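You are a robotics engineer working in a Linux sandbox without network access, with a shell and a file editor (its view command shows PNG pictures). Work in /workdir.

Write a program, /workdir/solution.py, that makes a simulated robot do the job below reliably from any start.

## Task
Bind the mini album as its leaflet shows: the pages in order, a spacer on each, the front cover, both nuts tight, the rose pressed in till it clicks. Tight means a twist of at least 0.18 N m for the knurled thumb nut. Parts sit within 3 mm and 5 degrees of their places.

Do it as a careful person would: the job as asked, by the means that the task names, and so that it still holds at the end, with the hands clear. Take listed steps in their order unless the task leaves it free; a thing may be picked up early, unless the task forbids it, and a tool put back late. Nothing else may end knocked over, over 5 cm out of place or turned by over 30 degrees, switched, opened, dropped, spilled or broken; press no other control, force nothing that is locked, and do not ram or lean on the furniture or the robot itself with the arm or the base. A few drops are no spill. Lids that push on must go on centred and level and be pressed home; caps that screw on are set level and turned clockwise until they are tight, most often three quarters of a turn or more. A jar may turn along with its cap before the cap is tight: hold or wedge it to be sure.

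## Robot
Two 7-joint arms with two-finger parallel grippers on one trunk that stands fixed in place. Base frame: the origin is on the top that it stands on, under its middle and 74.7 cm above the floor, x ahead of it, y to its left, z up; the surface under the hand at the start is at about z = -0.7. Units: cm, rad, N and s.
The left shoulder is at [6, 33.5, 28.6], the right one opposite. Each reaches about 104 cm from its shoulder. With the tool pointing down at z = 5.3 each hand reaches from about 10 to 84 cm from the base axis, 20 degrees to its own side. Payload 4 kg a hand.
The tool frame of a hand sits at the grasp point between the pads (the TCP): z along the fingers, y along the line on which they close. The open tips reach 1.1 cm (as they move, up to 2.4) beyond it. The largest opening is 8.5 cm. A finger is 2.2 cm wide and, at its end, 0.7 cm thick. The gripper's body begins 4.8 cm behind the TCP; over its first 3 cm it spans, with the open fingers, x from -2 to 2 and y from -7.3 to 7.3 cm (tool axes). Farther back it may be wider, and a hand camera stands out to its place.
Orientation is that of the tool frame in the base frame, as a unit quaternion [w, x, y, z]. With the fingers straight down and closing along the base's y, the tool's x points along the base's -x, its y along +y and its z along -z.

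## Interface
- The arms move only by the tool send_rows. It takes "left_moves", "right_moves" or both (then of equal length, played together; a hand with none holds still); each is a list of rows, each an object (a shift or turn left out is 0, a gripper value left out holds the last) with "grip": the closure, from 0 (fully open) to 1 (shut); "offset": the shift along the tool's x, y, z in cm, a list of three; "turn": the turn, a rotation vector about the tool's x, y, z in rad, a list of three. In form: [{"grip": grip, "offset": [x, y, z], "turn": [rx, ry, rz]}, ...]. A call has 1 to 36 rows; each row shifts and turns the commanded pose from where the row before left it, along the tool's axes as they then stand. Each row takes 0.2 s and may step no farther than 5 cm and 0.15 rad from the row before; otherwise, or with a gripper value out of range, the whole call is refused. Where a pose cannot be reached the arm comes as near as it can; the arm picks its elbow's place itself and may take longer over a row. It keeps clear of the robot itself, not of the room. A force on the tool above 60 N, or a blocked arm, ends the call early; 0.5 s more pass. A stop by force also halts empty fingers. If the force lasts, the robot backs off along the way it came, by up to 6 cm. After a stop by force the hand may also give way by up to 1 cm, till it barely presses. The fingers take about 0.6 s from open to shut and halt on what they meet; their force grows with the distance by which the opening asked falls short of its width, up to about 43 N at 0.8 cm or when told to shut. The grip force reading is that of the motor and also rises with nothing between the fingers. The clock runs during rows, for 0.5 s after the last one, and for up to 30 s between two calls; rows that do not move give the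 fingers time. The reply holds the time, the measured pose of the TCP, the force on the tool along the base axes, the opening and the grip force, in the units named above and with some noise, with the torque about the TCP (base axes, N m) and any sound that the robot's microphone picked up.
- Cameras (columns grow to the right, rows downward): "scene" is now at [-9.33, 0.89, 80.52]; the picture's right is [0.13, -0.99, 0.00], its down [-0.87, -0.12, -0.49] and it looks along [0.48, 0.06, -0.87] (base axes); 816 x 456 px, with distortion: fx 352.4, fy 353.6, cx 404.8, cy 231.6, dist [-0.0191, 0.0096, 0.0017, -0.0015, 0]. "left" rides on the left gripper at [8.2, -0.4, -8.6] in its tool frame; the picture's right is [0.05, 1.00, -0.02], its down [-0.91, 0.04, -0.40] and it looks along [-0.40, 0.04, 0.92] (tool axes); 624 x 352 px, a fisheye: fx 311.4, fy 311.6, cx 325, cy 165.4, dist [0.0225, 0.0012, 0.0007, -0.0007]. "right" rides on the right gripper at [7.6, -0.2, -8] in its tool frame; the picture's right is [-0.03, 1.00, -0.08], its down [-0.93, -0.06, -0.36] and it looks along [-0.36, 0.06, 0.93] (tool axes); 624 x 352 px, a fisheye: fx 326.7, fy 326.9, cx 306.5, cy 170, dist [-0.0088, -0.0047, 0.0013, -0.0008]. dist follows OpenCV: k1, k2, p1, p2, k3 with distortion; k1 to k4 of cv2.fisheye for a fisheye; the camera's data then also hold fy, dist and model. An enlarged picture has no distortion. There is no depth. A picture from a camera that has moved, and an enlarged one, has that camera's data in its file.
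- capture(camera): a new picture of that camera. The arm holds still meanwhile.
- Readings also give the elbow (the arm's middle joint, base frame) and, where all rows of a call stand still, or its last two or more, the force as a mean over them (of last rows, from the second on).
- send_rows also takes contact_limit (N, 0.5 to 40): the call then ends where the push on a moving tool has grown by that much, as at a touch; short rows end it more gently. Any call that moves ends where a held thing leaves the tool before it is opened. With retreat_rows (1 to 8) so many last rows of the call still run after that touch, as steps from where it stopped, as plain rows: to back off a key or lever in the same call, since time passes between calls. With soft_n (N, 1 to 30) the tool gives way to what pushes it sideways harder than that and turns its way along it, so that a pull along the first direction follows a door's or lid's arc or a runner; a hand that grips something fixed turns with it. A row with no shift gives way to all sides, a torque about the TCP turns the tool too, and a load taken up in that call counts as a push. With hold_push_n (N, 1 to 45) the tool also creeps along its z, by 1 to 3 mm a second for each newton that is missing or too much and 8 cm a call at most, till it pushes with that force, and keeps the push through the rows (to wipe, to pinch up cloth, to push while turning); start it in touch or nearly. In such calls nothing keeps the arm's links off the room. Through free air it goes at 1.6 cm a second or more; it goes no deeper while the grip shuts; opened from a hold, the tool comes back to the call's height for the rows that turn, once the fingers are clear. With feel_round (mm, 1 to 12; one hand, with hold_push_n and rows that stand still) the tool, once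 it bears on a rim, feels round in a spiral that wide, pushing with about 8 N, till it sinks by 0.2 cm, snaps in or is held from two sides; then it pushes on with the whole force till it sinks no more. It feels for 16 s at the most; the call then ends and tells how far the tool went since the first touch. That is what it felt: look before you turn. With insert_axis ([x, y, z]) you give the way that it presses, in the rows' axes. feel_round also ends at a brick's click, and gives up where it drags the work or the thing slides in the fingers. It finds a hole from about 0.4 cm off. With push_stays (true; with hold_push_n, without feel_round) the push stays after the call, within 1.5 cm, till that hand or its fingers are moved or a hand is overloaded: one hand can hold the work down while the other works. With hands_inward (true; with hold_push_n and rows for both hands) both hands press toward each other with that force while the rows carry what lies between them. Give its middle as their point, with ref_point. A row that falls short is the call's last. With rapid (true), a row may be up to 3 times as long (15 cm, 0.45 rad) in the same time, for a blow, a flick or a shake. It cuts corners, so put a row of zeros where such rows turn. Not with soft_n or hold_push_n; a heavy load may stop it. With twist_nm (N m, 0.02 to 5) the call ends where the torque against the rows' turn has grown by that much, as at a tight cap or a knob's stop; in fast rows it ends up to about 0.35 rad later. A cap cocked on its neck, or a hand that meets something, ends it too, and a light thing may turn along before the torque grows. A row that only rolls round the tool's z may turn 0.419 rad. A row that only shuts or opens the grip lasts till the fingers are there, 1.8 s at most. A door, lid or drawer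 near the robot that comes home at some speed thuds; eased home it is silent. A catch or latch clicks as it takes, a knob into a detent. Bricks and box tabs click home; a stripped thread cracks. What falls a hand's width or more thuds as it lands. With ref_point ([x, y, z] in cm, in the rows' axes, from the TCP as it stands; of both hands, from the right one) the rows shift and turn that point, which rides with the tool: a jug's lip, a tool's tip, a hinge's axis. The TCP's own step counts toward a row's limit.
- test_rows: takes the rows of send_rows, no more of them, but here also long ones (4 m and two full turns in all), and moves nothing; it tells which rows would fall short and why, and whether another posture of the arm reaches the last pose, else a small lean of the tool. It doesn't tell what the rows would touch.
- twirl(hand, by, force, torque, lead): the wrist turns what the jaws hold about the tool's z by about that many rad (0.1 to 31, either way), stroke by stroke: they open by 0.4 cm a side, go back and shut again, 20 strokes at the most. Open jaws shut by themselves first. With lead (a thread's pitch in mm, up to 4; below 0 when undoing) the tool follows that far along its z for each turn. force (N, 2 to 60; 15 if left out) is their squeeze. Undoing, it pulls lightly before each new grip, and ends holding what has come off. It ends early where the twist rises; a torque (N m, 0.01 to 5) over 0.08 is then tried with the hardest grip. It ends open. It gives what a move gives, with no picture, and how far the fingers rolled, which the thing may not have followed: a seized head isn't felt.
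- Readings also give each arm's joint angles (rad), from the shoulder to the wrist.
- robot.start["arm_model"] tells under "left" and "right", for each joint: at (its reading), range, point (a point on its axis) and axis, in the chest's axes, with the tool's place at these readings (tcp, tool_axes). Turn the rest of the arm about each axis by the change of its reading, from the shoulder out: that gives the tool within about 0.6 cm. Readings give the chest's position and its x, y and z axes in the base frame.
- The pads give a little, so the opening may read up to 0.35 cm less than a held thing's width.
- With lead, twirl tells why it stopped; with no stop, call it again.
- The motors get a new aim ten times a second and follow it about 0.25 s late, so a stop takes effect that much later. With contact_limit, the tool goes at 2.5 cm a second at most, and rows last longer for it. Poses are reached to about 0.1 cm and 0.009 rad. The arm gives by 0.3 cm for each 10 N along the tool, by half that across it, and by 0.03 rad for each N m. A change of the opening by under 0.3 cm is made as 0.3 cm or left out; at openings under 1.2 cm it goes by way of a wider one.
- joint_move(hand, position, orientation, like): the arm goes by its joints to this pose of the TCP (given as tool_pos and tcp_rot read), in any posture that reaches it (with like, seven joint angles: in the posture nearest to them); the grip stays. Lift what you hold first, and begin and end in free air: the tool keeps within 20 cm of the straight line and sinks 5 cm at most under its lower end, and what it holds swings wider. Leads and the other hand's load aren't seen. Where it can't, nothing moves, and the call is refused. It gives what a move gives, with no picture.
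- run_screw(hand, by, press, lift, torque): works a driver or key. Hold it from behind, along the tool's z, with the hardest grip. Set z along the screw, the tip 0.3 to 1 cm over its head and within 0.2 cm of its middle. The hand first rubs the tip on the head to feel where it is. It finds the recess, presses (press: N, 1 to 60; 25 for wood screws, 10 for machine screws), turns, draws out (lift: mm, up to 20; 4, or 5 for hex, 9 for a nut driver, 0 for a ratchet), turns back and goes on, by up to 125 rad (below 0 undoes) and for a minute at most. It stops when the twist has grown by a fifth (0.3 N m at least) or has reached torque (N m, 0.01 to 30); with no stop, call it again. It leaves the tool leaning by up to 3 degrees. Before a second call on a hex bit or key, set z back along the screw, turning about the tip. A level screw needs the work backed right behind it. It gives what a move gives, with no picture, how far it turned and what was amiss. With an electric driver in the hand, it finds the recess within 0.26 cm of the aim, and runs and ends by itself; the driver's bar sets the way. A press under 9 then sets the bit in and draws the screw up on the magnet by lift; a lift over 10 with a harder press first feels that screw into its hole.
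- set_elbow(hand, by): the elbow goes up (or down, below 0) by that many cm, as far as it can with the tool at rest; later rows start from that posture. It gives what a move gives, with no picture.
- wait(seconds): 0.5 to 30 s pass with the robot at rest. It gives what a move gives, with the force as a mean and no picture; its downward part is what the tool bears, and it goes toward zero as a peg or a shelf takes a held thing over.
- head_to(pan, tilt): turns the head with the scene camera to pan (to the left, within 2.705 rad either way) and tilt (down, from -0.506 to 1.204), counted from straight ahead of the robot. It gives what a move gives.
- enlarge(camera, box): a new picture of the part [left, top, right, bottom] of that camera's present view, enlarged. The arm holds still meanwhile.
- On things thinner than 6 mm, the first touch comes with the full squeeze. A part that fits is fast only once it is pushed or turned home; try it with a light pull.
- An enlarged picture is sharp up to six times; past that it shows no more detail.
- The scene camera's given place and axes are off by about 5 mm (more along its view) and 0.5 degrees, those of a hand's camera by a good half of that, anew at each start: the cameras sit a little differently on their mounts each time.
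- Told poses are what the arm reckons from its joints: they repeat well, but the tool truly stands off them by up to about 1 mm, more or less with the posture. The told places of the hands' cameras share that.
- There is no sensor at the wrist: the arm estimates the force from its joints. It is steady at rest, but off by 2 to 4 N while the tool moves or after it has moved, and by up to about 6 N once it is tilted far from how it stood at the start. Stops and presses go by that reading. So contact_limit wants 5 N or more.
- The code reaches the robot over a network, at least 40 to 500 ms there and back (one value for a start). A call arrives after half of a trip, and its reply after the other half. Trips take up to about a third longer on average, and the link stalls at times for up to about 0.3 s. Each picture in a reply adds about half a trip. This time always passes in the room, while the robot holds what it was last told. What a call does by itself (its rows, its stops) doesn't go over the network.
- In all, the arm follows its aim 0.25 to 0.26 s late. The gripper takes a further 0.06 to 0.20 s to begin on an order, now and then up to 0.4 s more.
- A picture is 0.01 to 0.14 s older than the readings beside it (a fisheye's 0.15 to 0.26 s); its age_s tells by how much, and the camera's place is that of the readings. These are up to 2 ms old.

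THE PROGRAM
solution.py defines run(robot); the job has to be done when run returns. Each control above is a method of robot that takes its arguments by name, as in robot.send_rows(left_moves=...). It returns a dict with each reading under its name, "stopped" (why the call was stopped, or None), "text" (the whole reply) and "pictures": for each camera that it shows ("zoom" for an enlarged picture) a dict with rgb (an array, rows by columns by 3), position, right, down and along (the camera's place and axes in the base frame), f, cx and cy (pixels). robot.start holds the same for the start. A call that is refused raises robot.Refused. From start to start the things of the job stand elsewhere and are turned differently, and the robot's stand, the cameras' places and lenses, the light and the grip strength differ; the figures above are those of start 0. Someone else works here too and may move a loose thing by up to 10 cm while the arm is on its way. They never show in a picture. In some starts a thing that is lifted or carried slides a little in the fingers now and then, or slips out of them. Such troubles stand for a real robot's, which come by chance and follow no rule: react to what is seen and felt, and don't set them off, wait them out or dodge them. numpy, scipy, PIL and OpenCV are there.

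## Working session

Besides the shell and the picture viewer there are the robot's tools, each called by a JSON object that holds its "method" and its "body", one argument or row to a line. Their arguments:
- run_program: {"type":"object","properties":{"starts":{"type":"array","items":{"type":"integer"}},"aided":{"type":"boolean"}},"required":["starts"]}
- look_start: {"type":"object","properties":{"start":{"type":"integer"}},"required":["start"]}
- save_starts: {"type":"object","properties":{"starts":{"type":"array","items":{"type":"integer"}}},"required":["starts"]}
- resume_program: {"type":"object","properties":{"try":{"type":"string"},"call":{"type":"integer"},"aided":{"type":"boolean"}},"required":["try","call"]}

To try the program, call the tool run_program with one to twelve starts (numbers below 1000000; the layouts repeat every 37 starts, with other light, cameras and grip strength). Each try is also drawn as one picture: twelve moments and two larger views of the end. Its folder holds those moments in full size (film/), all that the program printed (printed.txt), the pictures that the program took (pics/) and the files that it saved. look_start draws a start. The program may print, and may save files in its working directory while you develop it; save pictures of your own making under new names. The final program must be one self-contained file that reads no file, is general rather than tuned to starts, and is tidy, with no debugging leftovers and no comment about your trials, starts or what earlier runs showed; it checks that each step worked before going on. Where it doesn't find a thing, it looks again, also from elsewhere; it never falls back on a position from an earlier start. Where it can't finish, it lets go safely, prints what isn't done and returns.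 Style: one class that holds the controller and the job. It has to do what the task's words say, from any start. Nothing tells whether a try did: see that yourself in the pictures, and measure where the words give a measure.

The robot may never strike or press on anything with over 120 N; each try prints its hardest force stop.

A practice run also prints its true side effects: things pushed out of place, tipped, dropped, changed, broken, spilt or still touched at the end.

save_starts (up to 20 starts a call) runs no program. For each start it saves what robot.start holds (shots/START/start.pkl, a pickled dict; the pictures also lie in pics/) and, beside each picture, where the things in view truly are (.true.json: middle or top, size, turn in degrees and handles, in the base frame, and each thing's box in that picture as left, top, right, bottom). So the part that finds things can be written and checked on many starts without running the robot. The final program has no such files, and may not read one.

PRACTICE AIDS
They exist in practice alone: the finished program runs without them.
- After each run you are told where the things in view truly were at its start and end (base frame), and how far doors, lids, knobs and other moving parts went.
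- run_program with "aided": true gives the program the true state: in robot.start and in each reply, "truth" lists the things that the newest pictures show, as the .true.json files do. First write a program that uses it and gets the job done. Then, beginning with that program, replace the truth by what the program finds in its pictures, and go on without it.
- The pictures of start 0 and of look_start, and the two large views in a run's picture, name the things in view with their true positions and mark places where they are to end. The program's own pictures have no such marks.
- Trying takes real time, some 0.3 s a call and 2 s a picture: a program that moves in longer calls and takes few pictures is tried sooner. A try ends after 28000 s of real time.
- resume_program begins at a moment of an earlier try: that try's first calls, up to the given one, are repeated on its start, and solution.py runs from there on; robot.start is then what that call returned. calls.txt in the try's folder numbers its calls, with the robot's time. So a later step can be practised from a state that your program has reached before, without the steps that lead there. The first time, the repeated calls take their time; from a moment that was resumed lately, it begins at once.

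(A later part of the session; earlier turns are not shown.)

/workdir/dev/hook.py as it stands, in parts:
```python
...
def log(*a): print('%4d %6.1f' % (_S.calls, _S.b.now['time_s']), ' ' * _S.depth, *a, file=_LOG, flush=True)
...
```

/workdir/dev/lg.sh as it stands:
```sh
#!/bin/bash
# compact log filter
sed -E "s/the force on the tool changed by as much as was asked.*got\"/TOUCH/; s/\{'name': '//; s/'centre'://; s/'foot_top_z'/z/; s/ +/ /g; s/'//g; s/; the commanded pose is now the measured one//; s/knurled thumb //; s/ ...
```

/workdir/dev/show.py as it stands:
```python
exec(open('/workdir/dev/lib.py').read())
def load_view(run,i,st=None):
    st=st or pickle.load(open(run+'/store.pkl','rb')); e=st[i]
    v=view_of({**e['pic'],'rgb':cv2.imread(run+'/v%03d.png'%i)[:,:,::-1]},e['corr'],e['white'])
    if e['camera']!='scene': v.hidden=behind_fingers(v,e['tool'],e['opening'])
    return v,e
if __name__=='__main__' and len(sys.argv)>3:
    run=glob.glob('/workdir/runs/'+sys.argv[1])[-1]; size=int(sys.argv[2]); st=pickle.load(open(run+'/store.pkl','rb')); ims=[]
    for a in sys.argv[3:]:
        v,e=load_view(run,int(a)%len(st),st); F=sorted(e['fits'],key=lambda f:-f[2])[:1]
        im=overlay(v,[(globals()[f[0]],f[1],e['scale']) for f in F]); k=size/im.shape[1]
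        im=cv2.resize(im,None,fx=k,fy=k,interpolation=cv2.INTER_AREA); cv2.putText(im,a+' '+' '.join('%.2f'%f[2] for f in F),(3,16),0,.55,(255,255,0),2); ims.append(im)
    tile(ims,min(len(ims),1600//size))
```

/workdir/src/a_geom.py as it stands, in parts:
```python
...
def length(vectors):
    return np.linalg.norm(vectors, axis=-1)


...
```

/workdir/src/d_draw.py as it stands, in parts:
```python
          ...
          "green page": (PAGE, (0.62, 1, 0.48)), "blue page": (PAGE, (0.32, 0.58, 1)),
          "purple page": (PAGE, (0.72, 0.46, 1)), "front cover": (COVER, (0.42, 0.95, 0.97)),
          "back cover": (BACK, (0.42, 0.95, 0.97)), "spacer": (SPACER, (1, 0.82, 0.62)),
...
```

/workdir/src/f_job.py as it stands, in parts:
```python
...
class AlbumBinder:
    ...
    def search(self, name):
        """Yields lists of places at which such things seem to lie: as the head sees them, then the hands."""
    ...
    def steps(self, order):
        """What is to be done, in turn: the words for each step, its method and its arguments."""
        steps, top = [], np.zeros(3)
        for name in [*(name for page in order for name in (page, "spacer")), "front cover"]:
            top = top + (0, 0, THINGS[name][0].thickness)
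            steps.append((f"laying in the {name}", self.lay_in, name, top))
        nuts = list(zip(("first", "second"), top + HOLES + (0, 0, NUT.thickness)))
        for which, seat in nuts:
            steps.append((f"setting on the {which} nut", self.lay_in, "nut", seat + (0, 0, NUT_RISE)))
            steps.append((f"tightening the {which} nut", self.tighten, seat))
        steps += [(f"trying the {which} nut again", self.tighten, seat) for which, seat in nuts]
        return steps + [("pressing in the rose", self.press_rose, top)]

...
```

```bash
cd /workdir; for s in 50 56; do echo "--- $s"; cat runs/019_start$s/log.txt | dev/lg.sh 175 | head -70; done
```

```text
--- 50
 5 7.8 album [29.81 11.96 0.5 ] [0. 0. 0.012] 1.0104691777996204
 10 12.5 [red page, orange page, green page, blue page, purple page]
 59 99.8 cal left [0.17 0.03 -0.29] [-0.003 0.005 0.002] [29.35 16.28 0.03] [0. 0. 0.011] 1.0076 [217.308 207.683 191.33 ]
 59 99.8 cal right [0.28 0.03 0.14] [-0.001 0.006 0.001] [29.25 16.28 0.1 ] [0. 0. 0.01] 1.0076 [216.992 197.323 175.056]
 59 99.8 ==== checkpoint 0 laying in the red page 02:54:30 cpu 5
 61 103.7 plan 1 left cost 15.2 side 1.57 lean -0.15 shift -0.0 turn 0.00 [-4.5 35.01 1.37] [0.008 -0.001 -0.001]
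 65 113.6 look_at v19 red page [1.0, 0.54, 0.32] [-0.2 -0.97 -0.72] [-0.004 0.002 0.001] | album: [-4.69 34.04 0.64] [0.004 0.001 -0. ]
 69 118.1 look_at v20 red page [0.98] [0.01 -0.04 -0.03] [-0.001 0.002 -0. ] | album: [-4.69 34.01 0.62] [0.003 0.002 -0. ]
 71 121.4 lower 1.20 short 0.00 [-0.3, 1.8, 0.9] err [-0.009 -0.017 0.046]
 72 123.2 shut 2.76 89.0 [-0.1, 2.2, 1.0]
 76 131.8 look_at v21 red page [1.0] [0.09 0.03 -0.04] [-0.003 0.005 0.001] | album: [0.04 -3.03 8.75] [-0.006 0.008 0.001]
 78 133.3 fit v22 POSTS 1.00 [-0.02 -0.01 0.04] [0. -0. 0.001]
 82 137.2 look_at v23 red page [1.0] [0.01 -0.01 0.03] [-0.001 -0.002 -0.001] | album: [0.02 -0.01 6.97] [0.003 0.001 -0.001]
 83 139.4 lower 1.05 short 0.00 [-1.7, 0.0, -0.2] err [-0.003 -0.03 -0.045]
 85 140.6 look_at v24 red page [0.95] [0.01 0.01 0.02] [0. -0.002 0.001] | album: [-0.02 -0.02 5.91] [0.003 -0. 0. ]
 86 144.7 lower 5.74 short 0.00 [-2.3, 1.5, 1.9] err [0.047 -0.02 0.002]
 91 150.2 look_at v25 red page [0.98] [0.02 -0.02 0.03] [0.003 0.001 -0. ] | album: [0.02 -0.02 0.23] [0.003 0.001 -0. ]
 91 150.2 ==== checkpoint 1 laying in the spacer 02:55:29 cpu 8
 93 154.9 plan 5 right cost 5.9 side 3.14 lean 0.00 shift -0.0 turn 0.00 [9.71 -32.05 0.81] [-0.001 0.001 -0.187]
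 97 161.9 look_at v27 spacer [1.0] [-0.03 -0.98 -0.3 ] [0.007 0.002 -0.002] | album: [9.49 -33.01 0.51] [0.007 0.002 -0.189]
 101 166.5 look_at v28 spacer [0.97] [0.01 -0.01 -0.03] [0.007 -0.002 -0.001] | album: [9.5 -33.02 0.47] [0.014 0. -0.189]
 103 169.8 lower 1.20 short 0.00 [-0.8, -1.3, 2.4] err [-0.041 -0.033 -0.029]
 104 171.1 shut 2.04 88.5 [-0.6, -1.2, 2.9]
 108 177.6 look_at v29 spacer [0.9, 0.39] [0.02 -0.08 -0.01] [-0.002 0.001 0.009] | album: [2.97 -3.02 9.63] [-0.002 -0.001 0.004]
 110 179.1 fit v30 POSTS 1.00 [0.02 -0.01 0.02] [-0. -0. -0.]
 114 183.1 look_at v31 spacer [0.93, 0.12] [-0.04 0.01 0.04] [0.006 0.003 0. ] | album: [-0.02 0.01 7.59] [0.004 -0. 0.004]
 117 185.6 look_at v32 spacer [0.94, 0.41, 0.17] [0.01 -0.01 0.01] [-0. 0.001 -0.002] | album: [-0.01 0. 7.58] [0.004 0. -0.005]
 118 187.8 lower 1.05 short 0.00 [-1.0, 0.6, 1.9] err [0.017 0.016 -0.002]
 120 189.0 look_at v33 spacer [0.95] [-0.01 -0.01 0.02] [0.005 -0.001 0. ] | album: [0.05 -0.01 6.5 ] [0.007 -0. -0.005]
 121 190.8 send_rows ["stopped in row 3 (right hand): TOUCH] [0.5, -1.1, 2.2]
 122 192.0 send_rows ["stopped in row 3 (right hand): TOUCH] [0.0, -1.2, 0.0]
 122 192.0 lower 5.52 short 5.20 [0.0, -1.2, 0.0] err [0. 0. 0.]
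 125 201.7 lower 9.23 short 0.00 [-1.8, -0.1, 0.9] err [0.04 0.001 0.072]
 127 204.9 TROUBLE in inspect a place is out of reach
 129 206.8 TROUBLE in inspect a place is out of reach
 131 208.9 TROUBLE in inspect a place is out of reach
 133 210.8 TROUBLE in inspect a place is out of reach
 135 212.8 TROUBLE in inspect a place is out of reach
 137 215.1 TROUBLE in inspect a place is out of reach
 139 217.0 TROUBLE in inspect a place is out of reach
 139 217.0 GIVING UP a place is out of reach
 139 217.0 ==== checkpoint end 02:56:58 cpu 10
--- 56
 5 6.9 album [32.8 6.23 0.5 ] [0. 0. -0.162] 1.0048669873837912
 10 11.1 [red page, orange page, green page, blue page, purple page]
 60 95.7 cal left [0.08 -0.24 0.15] [-0.006 -0.003 -0.003] [33.77 11.4 0.76] [0. 0. -0.169] 1.0042 [226.159 226.993 184.318]
 60 95.7 cal right [0.38 0.04 -0.3 ] [0.006 0.003 0. ] [33.68 11.5 0.73] [0. 0. -0.168] 1.0042 [240.188 237.575 186.888]
 60 95.7 ==== checkpoint 0 laying in the red page 02:54:31 cpu 5
 62 99.4 plan 1 left cost 4.2 side 1.57 lean 0.00 shift -0.0 turn 0.00 [-4.93 33.91 0.15] [-0.01 0. 0.006]
 66 108.0 look_at v19 red page [1.0, 0.51, 0.39] [0.34 0.07 0.51] [0.012 0. -0.006] | album: [-4.58 33.99 0.65] [0.002 0. -0. ]
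 70 112.2 look_at v20 red page [1.0] [-0. -0.01 -0.03] [-0.001 -0. 0. ] | album: [-4.58 33.98 0.62] [0.001 -0. -0. ]
 72 115.4 lower 1.20 short 0.00 [0.6, 0.2, 0.7] err [-0.005 0.004 -0.02 ]
 73 117.1 shut 2.75 53.6 [0.7, 0.2, 0.7]
 77 124.7 look_at v21 red page [0.99] [0.05 0.1 0.04] [0.013 0.003 0. ] | album: [0.02 -2.97 8.85] [0.004 -0. 0.003]
 79 126.1 fit v22 POSTS 1.00 [-0.01 0.02 0.04] [0. 0. 0.]
 83 129.8 look_at v23 red page [0.99] [0.01 -0.05 0.03] [-0.002 -0.001 -0.001] | album: [-0.05 -0.02 6.89] [-0.003 -0.001 0.003]
 86 132.1 look_at v24 red page [0.99] [-0.01 0.02 -0.03] [-0. -0.002 0. ] | album: [0.04 0.04 7.02] [0.005 0.001 0.003]
 89 134.3 look_at v25 red page [0.99] [0.03 -0. -0. ] [0. 0.002 0.001] | album: [0.01 -0.01 6.89] [-0.003 -0.001 -0.006]
 92 136.6 look_at v26 red page [0.97] [-0.04 -0.02 0. ] [-0. -0. -0.002] | album: [-0.06 0.06 6.97] [-0.003 -0.001 0.002]
 95 138.9 look_at v27 red page [1.0] [-0.01 0.02 0.02] [-0.001 0. 0.001] | album: [-0.07 0.07 6.9 ] [0.005 -0. 0.003]
 97 141.9 lower 1.05 short 0.00 [0.1, -0.9, 1.6] err [0.008 0.024 0.019]
 99 143.0 look_at v28 red page [0.6, 0.48] [-0.01 -0.04 0.03] [0.003 -0.006 -0.002] | album: [0.09 -0.04 5.94] [-0. -0.007 -0.009]
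 100 145.2 send_rows ["stopped in row 6 (left hand): TOUCH] [2.8, 1.8, 2.7]
 101 146.8 send_rows ["stopped in row 4 (left hand): TOUCH] [-0.8, 0.7, -0.2]
 102 149.7 send_rows ["stopped in row 10 (left hand): TOUCH] [-0.7, 0.2, 2.2]
 103 150.9 lower 5.77 short 0.00 [-1.0, -0.4, 6.2] err [0.018 -0.106 0.217]
 108 156.5 look_at v29 red page [0.92] [0.11 -0.32 0.04] [0. -0. 0.] | album: [0.11 -0.32 0.24] [0. -0. 0.]
 108 156.5 ==== checkpoint 1 laying in the spacer 02:56:13 cpu 9
 110 160.5 plan 5 left cost 6.4 side 0.00 lean 0.00 shift 0.0 turn 0.00 [-4.45 -34.81 0.51] [0.001 -0.003 0.009]
 114 167.3 look_at v31 spacer [1.0, 0.62] [-0.26 0.03 0.05] [-0.005 0.001 -0.009] | album: [-4.71 -34.78 0.56] [-0.004 -0.002 -0. ]
 118 171.6 look_at v32 spacer [1.0] [-0. 0. -0.04] [-0. 0.003 0. ] | album: [-4.72 -34.77 0.52] [-0.004 0.001 -0. ]
 120 174.7 lower 1.20 short 0.00 [0.9, 1.0, 1.4] err [0.021 0.007 0.013]
 121 176.2 shut 2.05 52.8 [1.0, 0.9, 1.6]
 125 182.9 look_at v33 spacer [0.95, 0.14] [0. -0.03 -0.02] [0.001 0.001 -0.001] | album: [-2.97 -3.02 9.6 ] [-0.001 -0.001 -0.002]
 127 184.4 fit v34 POSTS 0.19 [-0.1 0.07 0. ] [-0. -0. 0.009]
 131 188.2 look_at v35 spacer [0.95, 0.34, 0.1] [0.06 0. 0.06] [-0.007 0.002 -0.001] | album: [0.01 0.02 7.52] [-0.009 0.002 -0.003]
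 132 190.1 send_rows ["stopped in row 4 (left hand): TOUCH] [0.1, -0.2, 0.1]
 133 191.5 send_rows ["stopped in row 4 (left hand): TOUCH] [0.1, 0.7, -0.5]
 133 191.5 lower 1.05 short 0.80 [0.1, 0.7, -0.5] err [0. 0. 0.]
 135 192.6 look_at v36 spacer [0.95, 0.44, 0.39] [-0.02 -0.03 -0.03] [0.004 -0. 0. ] | album: [-0. -0. 7.22] [-0.004 0.001 -0.002]
 139 195.9 look_at v37 spacer [0.95, 0.4, 0.36] [-0. -0. -0.02] [-0.001 0.001 0. ] | album: [-0.03 0.02 7.47] [0.002 0.003 0.006]
 142 198.2 look_at v38 spacer [0.97, 0.4, 0.38] [0. 0.01 0.02] [0. -0. -0.] | album: [-0.01 0.04 7.5 ] [0.003 0.003 -0.002]
 143 199.9 send_rows ["stopped in row 4 (left hand): TOUCH] [0.0, -1.0, 0.0]
 144 201.2 send_rows ["stopped in row 3 (left hand): TOUCH] [0.9, -0.3, 0.0]
 144 201.2 lower 1.05 short 0.74 [0.9, -0.3, 0.0] err [0. 0. 0.]
 146 202.4 look_at v39 spacer [0.97, 0.46, 0.36] [-0.04 0.02 -0.01] [0.003 -0.001 -0.001] | album: [0.03 0.01 7.22] [-0.002 0.001 -0.003]
 150 205.7 look_at v40 spacer [0.96, 0.35, 0.05] [-0. -0.02 0.02] [-0.003 0.002 -0. ] | album: [0.03 0.04 7.54] [-0.003 -0.007 -0.003]
 153 208.0 look_at v41 spacer [0.97, 0.36] [0.03 0.02 0. ] [0.001 -0. -0. ] | album: [-0.07 0.03 7.43] [0.005 0.003 -0.003]
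 156 210.2 look_at v42 spacer [0.94, 0.4, 0.36] [0. -0.03 -0.01] [-0.001 -0.002 -0.001] | album: [0.05 -0.06 7.54] [-0.006 0.001 0.005]
 159 212.5 look_at v43 spacer [0.95, 0.37] [0.06 0.04 0.04] [0.001 0.001 -0. ] | album: [-0. 0.02 7.49] [0.006 0.003 -0.003]
 160 214.2 send_rows ["stopped in row 4 (left hand): TOUCH] [-0.1, -0.7, 0.3]
 161 215.5 send_rows ["stopped in row 3 (left hand): TOUCH] [0.7, -1.6, -0.1]
 161 215.5 lower 1.05 short 0.79 [0.7, -1.6, -0.1] err [0. 0. 0.]
 163 216.6 look_at v44 spacer [0.96, 0.39, 0.4] [0.01 0.01 0.02] [0.002 -0. 0. ] | album: [-0. -0.01 7.24] [0.008 0.003 -0.003]
 167 219.9 look_at v45 spacer [0.95, 0.41, 0.38] [0.03 -0.03 -0. ] [-0.001 0.001 -0. ] | album: [-0.03 0.01 7.48] [-0.003 0.001 -0.003]
 168 221.8 send_rows ["stopped in row 5 (left hand): TOUCH] [-0.8, -0.4, -0.3]
 169 223.2 send_rows ["stopped in row 3 (left hand): TOUCH] [-0.7, -1.6, 0.1]
 169 223.2 lower 1.05 short 0.81 [-0.7, -1.6, 0.1] err [0. 0. 0.]
 171 224.3 look_at v46 spacer [0.97, 0.41, 0.34] [-0.01 -0.01 -0.01] [-0.004 0.002 0.001] | album: [-0. 0.04 7.21] [-0.005 -0.001 0.004]
 175 234.5 lower 9.08 short 0.00 [0.7, -0.6, 1.6] err [-0.009 0.012 0.012]
 177 237.1 TROUBLE in inspect a place is out of reach
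 179 239.0 TROUBLE in inspect a place is out of reach
 181 240.9 TROUBLE in inspect a place is out of reach
 183 242.9 TROUBLE in inspect a place is out of reach
 185 245.0 TROUBLE in inspect a place is out of reach
 187 246.9 TROUBLE in inspect a place is out of reach
 189 248.8 TROUBLE in inspect a place is out of reach
 189 248.8 GIVING UP a place is out of reach
 189 248.8 ==== checkpoint end 02:58:37 cpu 12
```

```bash
cd /workdir && cat > dev/q.py <<'E'
exec(open('/workdir/dev/show.py').read().split("if __name__")[0])
for run in ('019_start56','019_start50','019_start58','019_start66','018_start1','013_start5'):
    st=pickle.load(open('runs/%s/store.pkl'%run,'rb')); print(run)
    last={}
    for i,e in enumerate(st):
        for t in e['truth'] or []:
            if t['name'].startswith(('album back','album work')):
                r=(t['centre'],t['yaw'])
                if last.get(t['name'])!=r: print(' ',i,e['call'],t['name'],r); last[t['name']]=r
E
python3 dev/q.py; python3 dev/show.py 019_start56 520 22 27 28 29 34 36; grep -h -A2 "TOUCH\|force on the tool" runs/019_start{58,66}/log.txt runs/018*/log.txt runs/013*/log.txt runs/012*/log.txt | grep "lower" | dev/lg.sh 90
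```

```text
019_start56
  2 13 album back cover ([32.9, 6.3, 3.8], -100.0)
  2 13 album work board ([34.7, 6.0, 0.4], -100.0)
  29 108 album back cover ([32.9, 6.1, 3.8], -100.0)
  29 108 album work board ([34.7, 5.7, 0.4], -100.0)
019_start50
  2 13 album back cover ([29.4, 11.0, 3.1], -89.0)
  2 13 album work board ([31.2, 11.0, -0.2], -89.0)
019_start58
  2 13 album back cover ([27.7, 14.2, 3.6], -81.0)
  2 13 album work board ([29.5, 14.5, 0.3], -81.0)
  29 104 album back cover ([27.6, 14.2, 3.6], -81.0)
  67 249 album back cover ([27.6, 14.2, 3.6], -82.0)
  129 493 album back cover ([27.6, 14.2, 3.6], -81.0)
  145 566 album back cover ([27.7, 14.2, 3.6], -81.0)
019_start66
  2 13 album back cover ([30.7, -5.0, 3.4], -85.0)
  2 13 album work board ([32.6, -4.8, -0.1], -85.0)
  138 543 album back cover ([30.7, -4.9, 3.4], -85.0)
  145 576 album back cover ([30.8, -4.9, 3.4], -85.0)
018_start1
  2 14 album back cover ([29.7, -19.6, 3.4], -102.0)
  2 14 album work board ([31.6, -20.0, 0.0], -102.0)
  38 151 album back cover ([29.8, -19.6, 3.4], -102.0)
  55 218 album back cover ([29.7, -19.6, 3.4], -102.0)
  72 284 album back cover ([29.7, -19.5, 3.4], -102.0)
  81 319 album back cover ([29.7, -19.6, 3.4], -102.0)
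  96 374 album back cover ([29.8, -19.6, 3.4], -102.0)
  138 539 album back cover ([29.8, -19.5, 3.4], -102.0)
  144 586 album back cover ([29.8, -19.6, 3.4], -102.0)
013_start5
  2 13 album back cover ([29.0, 7.3, 4.2], -94.0)
  2 13 album work board ([31.0, 7.2, 0.7], -94.0)
  132 516 album back cover ([29.1, 7.3, 4.2], -94.0)
  133 519 album back cover ([29.0, 7.3, 4.2], -94.0)
  148 583 album back cover ([29.0, 7.4, 4.2], -94.0)
  151 592 album back cover ([29.0, 7.3, 4.2], -94.0)
  162 639 album back cover ([29.1, 7.3, 4.2], -94.0)
 211 296.7 lower 4.54 short 0.13 [-1.0, -0.2, 1.0] err [0. 0. 0.]
 281 383.4 lower 3.57 short 0.00 [1.9, 0.4, 4.7] err [0.017 -0.037 0.176]
 421 565.0 lower 1.50 short 0.00 [0.8, 0.7, 0.5] err [-0.04 0.015 0.18 ]
 559 727.2 lower 1.10 short 0.00 [0.9, -0.4, 5.2] err [0.005 0.011 0.23 ]
 502 782.1 lower 1.05 short 0.30 [-0.4, -0.8, 1.3] err [0. 0. 0.]
 535 830.6 lower 1.05 short 0.00 [-1.3, -2.3, 6.9] err [0.001 0.012 0.319]
 567 875.4 lower 1.10 short 0.00 [-1.4, 1.0, 8.0] err [0.015 0.039 0.32 ]
 534 725.3 lower 1.22 short 0.34 [-0.4, -0.2, -0.5] err [0. 0. 0.]
 605 880.6 lower 1.20 short 0.33 [-1.3, 0.5, 0.4] err [0. 0. 0.]
 687 1042.7 lower 1.10 short 0.34 [-2.0, -2.3, 0.5] err [0. 0. 0.]
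 478 628.3 lower 1.33 short 0.37 [-0.9, 0.0, 1.8] err [0. 0. 0.]
 519 846.4 lower 1.32 short 0.42 [-2.2, 0.1, 2.7] err [0. 0. 0.]
 612 1079.8 lower 2.00 short 0.96 [0.1, -1.1, 2.8] err [0. 0. 0.]
 133 184.1 lower 5.86 short 5.55 [1.9, 0.5, 2.1] err [0. 0. 0.]
 514 652.7 lower 1.41 short 0.56 [1.3, 0.1, 2.5] err [0. 0. 0.]
 578 842.8 lower 1.40 short 0.57 [0.3, -0.6, 4.3] err [0. 0. 0.]
 624 1073.0 lower 1.00 short 0.25 [2.1, 2.9, 6.8] err [0. 0. 0.]
 634 1085.4 lower 2.00 short 0.94 [0.5, 2.5, 5.1] err [0. 0. 0.]
 551 1070.2 lower 1.37 short 0.41 [-0.5, 0.4, 0.3] err [0. 0. 0.]
 594 1287.8 lower 1.00 short 0.29 [0.0, 1.0, 1.2] err [0. 0. 0.]
 604 1309.7 lower 2.00 short 0.90 [-0.4, 1.2, 0.2] err [0. 0. 0.]
 465 726.1 lower 1.00 short 0.08 [-0.2, -0.2, 1.4] err [0. 0. 0.]
```

View /workdir/dev/a.png

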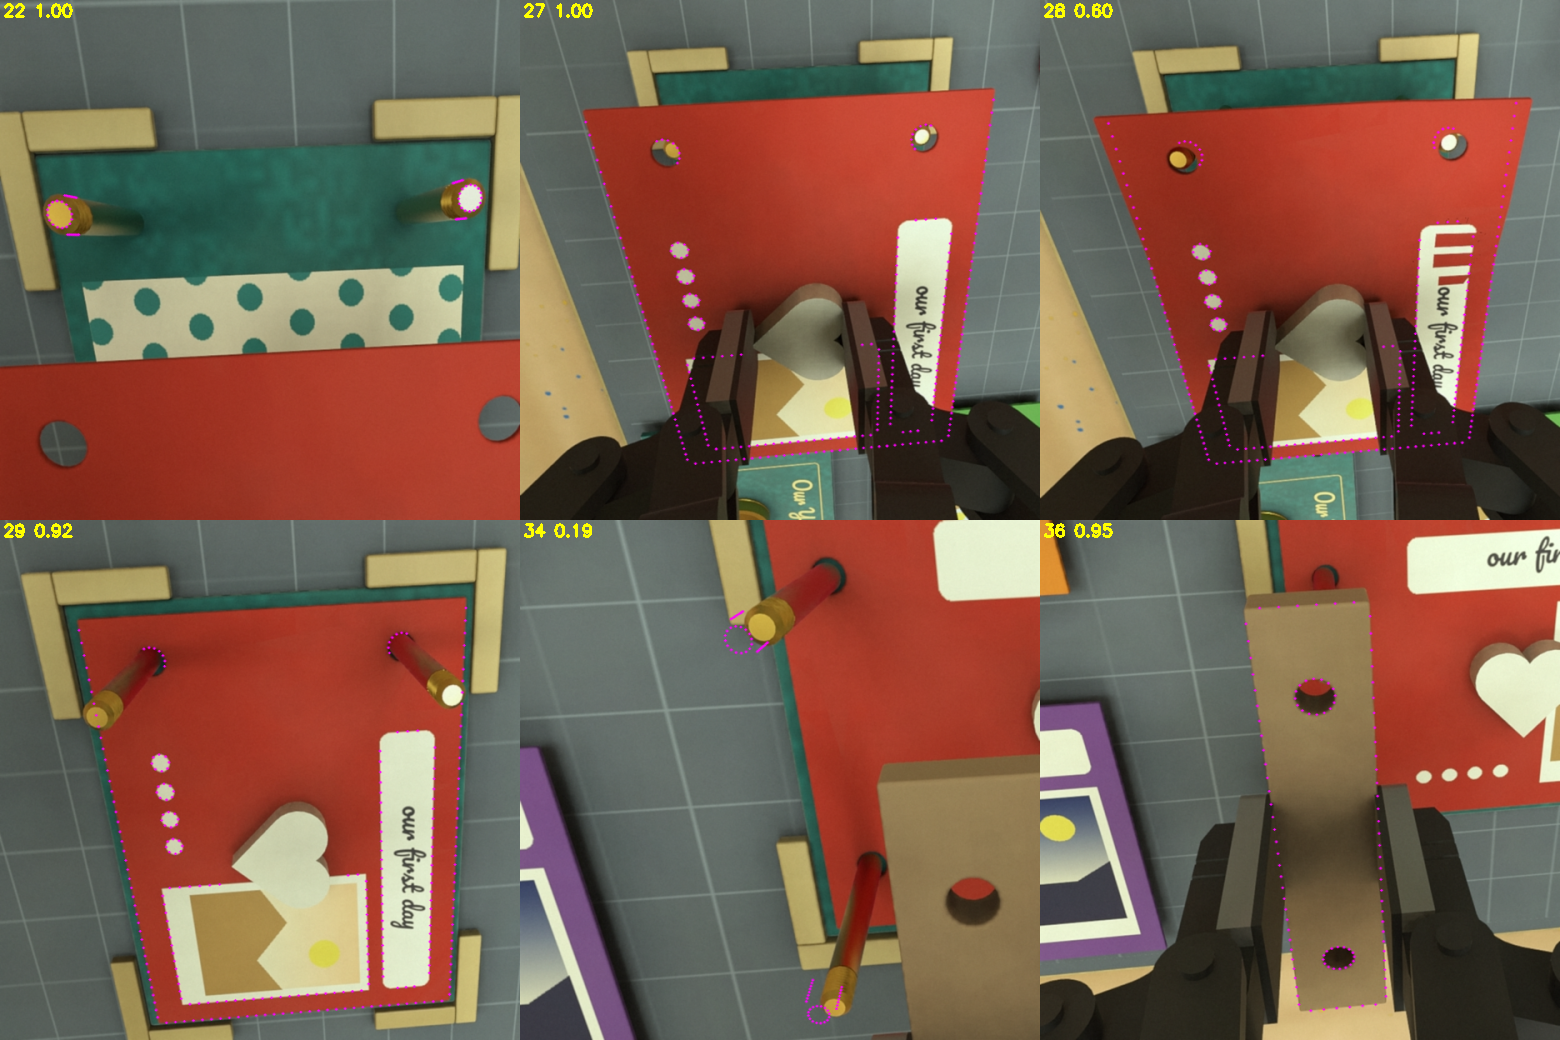

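```bash
cd /workdir && cat > dev/odd.py <<'E'
"prints the unusual lines of logs"
import sys,re,glob,subprocess,ast
import numpy as np
for pat in sys.argv[1:]:
  for run in sorted(glob.glob('/workdir/runs/'+pat)):
    out=['--- '+run.split('/')[-1]]; step=''; shown=''; held=False; t0=0
    for l in open(run+'/log.txt'):
        l=l.rstrip(); odd=False
        if 'checkpoint' in l:
            t=float(l.split()[1])
            if step and t-t0>(125 if 'tightening' in step else 75): out.append('  (%s took %.0f s)'%(step,t-t0))
            t0=t; step=re.sub(r' \d\d:.*','',l.split('checkpoint')[1]).replace('laying in the ',''); held=False
            if 'end' in step: out.append(l)
            continue
        if re.search('TROUBLE|GIVING|AIM OFF|None|NONE|heard|left the tool|push|is_tight True|FORCED|MOVED|catch',l): odd=True
        m=re.search(r'look_at v\d+ ([a-z ]+) (\[.*?\]) \[(.*?)\] \[(.*?)\]',l)
        if m:
            sh=max(ast.literal_eval(m[2])); d=np.array(m[3].split(),float); r=np.array(m[4].split(),float)
            if sh<{'rose':0.55,'front cover':0.75,'nut':0.78}.get(m[1],0.87): odd=True
            if held and m[1]!='front cover' and (np.abs(d).max()>(0.3 if 'page' in m[1] else 0.15) or np.abs(r).max()>0.03) or np.abs(r[:2]).max()>0.05: odd=True
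        if re.search(r'  shut',l): held=True
        m=re.search(r'lower ([\d.]+) short ([-\d.]+)',l)
        if m and float(m[2])>(0.4 if re.search('nut|rose',step) else 0.1): odd=True
        m=re.search(r'POSTS ([\d.]+)',l)
        if m and float(m[1])<0.7: odd=True
        m=re.search(r'cost ([\d.]+)',l)
        if m and float(m[1])>14: odd=True
        if 'stopped' in l and 'as much as was asked' not in l: odd=True
        if odd:
            if shown!=step: out.append(' #'+step); shown=step
            out.append(l)
    print(subprocess.run(['/workdir/dev/lg.sh','165'],input='\n'.join(out),text=True,capture_output=True).stdout,end='')
E
python3 dev/odd.py '019_start58' '019_start66'; python3 - <<'E'
import glob,re,ast
R={}
for f in glob.glob('/workdir/runs/01[0-9]*/log.txt'):
    L=[l for l in open(f) if 'look_at' in l or 'lower' in l]
    for i,l in enumerate(L):
        if 'lower 1.05' in l and 'look_at' in L[i-1] and i+1<len(L) and 'look_at' in L[i+1]:
            a,b=[re.search(r'look_at v\d+ ([a-z ]+) (\[.*?\])',x) for x in (L[i-1],L[i+1])]
            R.setdefault(a[1],[]).append('%d/%d'%tuple(100*max(ast.literal_eval(x[2]) or [0]) for x in (b,a)))
for k,v in R.items(): print(k,*v)
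import numpy as np
for f in sorted(glob.glob('/workdir/runs/01[2389]*/log.txt')):
    E=np.array([re.search(r'err \[(.*?)\]',l)[1].split() for l in open(f) if re.search('lower 1.(20|05) short 0.00',l)],float)
    if len(E): print(f[14:26],len(E),E.mean(0).round(3),E.std(0).round(3))
E
```

```text
--- 019_start58
 # 0 red page
 67 108.8 plan 1 right cost 24.5 side 1.57 lean 0.30 shift -0.0 turn 0.00 [-4.75 34.21 0.61] [-0.002 0.001 0.001]
 # 3 spacer
 211 296.7 lower 4.54 short 0.13 [-1.0, -0.2, 1.0] err [0. 0. 0.]
 216 301.6 look_at v58 spacer [0.8] [-0.02 0.03 0.3 ] [0.006 -0.023 0.002] | album: [-0.02 0.03 2.33] [0.006 -0.023 0.002]
 # 17 pressing in the rose
 558 726.0 send_rows [heard: snap, "stopped in row 6 (right hand): TOUCH] [0.5, 0.5, 0.1]
 561 728.7 push (48.0,) {} [0.8, 0.6, 0.4] tips [-0.73 -6.67 6.46] True
 566 732.9 look_at v145 rose [0.63] [-0.11 0.06 0.19] [-0.003 0.002 -0. ] | album: [-0.86 -6.5 7.2 ] [-0.003 0.002 -0. ]
 566 732.9 ==== checkpoint end 03:10:04 cpu 39
--- 019_start66
 # 3 spacer
 207 330.8 look_at v55 spacer [0.68, 0.2] [0.11 0.01 0.28] [-0.001 -0.031 -0.001] | album: [0.11 0.01 2.35] [-0.001 -0.031 -0.001]
 # 5 spacer
 250 399.8 look_at v66 spacer [0.31, 0.31] None | album: None
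 # 6 blue page
 302 485.2 joint_move [stopped (left hand): the held thing left the tool] [1.5, 1.2, 0.4]
 302 485.2 TROUBLE in swing the blue page has slipped out of the fingers
 310 499.6 look_at v80 blue page [0.5, 0.25, 0.29, 0.97, 0.27, 0.28] [0.16 0.31 -0.88] [-0.009 0.011 0.012] | album: [9.58 11.86 0.9 ] [-0.133 0.206 -0.022]
 314 504.5 look_at v81 blue page [0.8, 0.81] [0.03 -0.04 -0.02] [-0.001 0.003 -0.003] | album: [9.6 11.82 0.89] [-0.135 0.209 -0.025]
 ( 6 blue page took 80 s)
 # 9 spacer
 435 680.8 look_at v111 spacer [0.84] [-0.07 -0.01 0.11] [0.019 0.008 0.003] | album: [-0.07 -0.01 5.29] [0.019 0.008 0.003]
 # 11 setting on the first nut
 510 790.8 look_at v130 nut [0.91] [-0.04 0.02 0.19] [-0. 0.001 -0. ] | album: [-3.38 0.02 7.31] [-0. 0.001 -0. ]
 # 13 setting on the second nut
 543 839.1 look_at v138 nut [0.88] [-0.02 0.04 0.21] [0.002 0.001 -0. ] | album: [3.33 0.04 7.32] [0.002 0.001 -0. ]
 # 17 pressing in the rose
 570 878.3 send_rows [heard: snap] [-2.4, -2.4, 20.6]
 571 879.5 push (48.0,) {} [-0.7, -0.4, 3.9] tips [-0.61 -6.75 6.55] True
 576 884.9 look_at v145 rose [0.55] [0.05 -0.16 0.19] [0.003 0.002 0. ] | album: [-0.72 -6.86 7.35] [0.003 0.002 0. ]
 576 884.9 ==== checkpoint end 03:13:27 cpu 42
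red page 97/99 95/100 96/97 94/100 96/99 96/99 96/99 97/100 96/99 60/100
spacer 94/95 100/96 94/99 98/96 95/95 95/94 91/89 92/87 93/86 93/89 93/88 93/95 95/96 97/93 97/97 93/96 96/98 95/94 96/97 96/97 97/99 94/94 94/94 92/95 89/94 95/95 94/95 96/97 95/98 96/95 95/97 91/94 95/95 97/95 94/95 95/94 98/98 98/97 96/98 97/92 92/95 95/95 97/97 96/95 97/95
orange page 92/99 94/99 96/99 97/97 97/99 97/99 95/97 97/99
green page 94/99 96/99 94/99 97/99 98/97 97/99 95/98 97/100
blue page 99/100 98/99 96/99 99/100 99/100 99/100 99/99 99/100
purple page 97/94 98/99 94/99 99/100 97/98 97/97 97/99 96/99
front cover 87/88 79/85 80/87 92/90 86/85 87/86 79/81 89/92
nut 95/91 95/93 100/99 96/94
012_start0/l 1 [ 0.023  0.039 -0.034] [0. 0. 0.]
013_start1/l 24 [-0.005 -0.011  0.001] [0.026 0.023 0.034]
013_start3/l 26 [-0.006 -0.009  0.013] [0.027 0.026 0.034]
013_start5/l 26 [ 0.    -0.002  0.008] [0.02  0.024 0.031]
013_start9/l 25 [ 0.005 -0.012  0.022] [0.027 0.028 0.032]
018_start1/l 26 [-0.001 -0.003 -0.013] [0.029 0.021 0.035]
019_start50/ 4 [-0.009 -0.016 -0.008] [0.021 0.019 0.034]
019_start56/ 3 [0.008 0.012 0.004] [0.011 0.009 0.017]
019_start58/ 27 [ 0.002 -0.    -0.002] [0.024 0.023 0.05 ]
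019_start66/ 27 [-0.005  0.001  0.005] [0.022 0.024 0.067]
```

```bash
cd /workdir && cat > dev/q.py <<'E'
exec(open('/workdir/dev/show.py').read().split("if __name__")[0])
for run,ids in (('019_start66',(55,66,67)),('019_start58',(58,))):
    st=pickle.load(open('runs/%s/store.pkl'%run,'rb')); print(run,st[-1]['scale'],st[-1]['albums']['right'][2,3])
    for i in ids:
        e=st[i]; print(i,[(t['name'][:6],t['foot_top_z'],t['tilt']) for t in e['truth'] if length(np.array(t['centre'][:2])-e['albums']['right'][:2,3])<7])
E
python3 dev/q.py; python3 dev/show.py 019_start66 400 55 66 67 111 80 81 82 145; grep -A3 "v66 spacer" runs/019_start66/log.txt | dev/lg.sh
```

```text
019_start66 1.0347743343265734 0.24502105666193902
55 [('red al', [0.3, 1.3], 0), ('spine ', [0.4, 1.3], 0), ('orange', [1.2, 2.3], 1), ('spine ', [1.5, 2.4], 0), ('album ', [-0.1, 6.8], 0), ('album ', [-0.8, 0.7], 0)]
66 [('red al', [0.3, 1.3], 0), ('spine ', [0.4, 1.3], 0), ('orange', [1.2, 2.3], 1), ('spine ', [1.5, 2.4], 0), ('green ', [2.2, 3.3], 1), ('album ', [-0.1, 6.8], 0), ('album ', [-0.8, 0.7], 0)]
67 [('red al', [0.3, 1.3], 0), ('spine ', [0.4, 1.3], 0), ('orange', [1.2, 2.3], 1), ('spine ', [1.5, 2.4], 0), ('green ', [2.2, 3.3], 1)]
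019_start58 1.012884995534085 0.5537517988634137
58 [('red al', [0.6, 1.6], 0), ('spine ', [0.8, 1.6], 0), ('orange', [1.5, 2.6], 1), ('spine ', [1.8, 2.6], 0), ('album ', [0.3, 7.0], 0), ('album ', [-0.5, 1.0], 0)]
 250 399.8 look_at v66 spacer [0.31, 0.31] None | album: None
 252 407.1 swing off [0.339 -0.014 0.337 0.014 0.003 -0.005 0.001]
 253 407.1 plan 3 right cost 9.9 side 0.00 lean 0.00 shift 0.0 turn 0.00 [7.21 -45.34 1.34] [-0.002 -0.005 -0.016]
 257 415.9 look_at v68 spacer [1.0] [0.79 0.16 -0.77] [0.006 -0.002 0.014] | album: [8. -45.2 0.57] [0.004 -0.008 -0.003]
```

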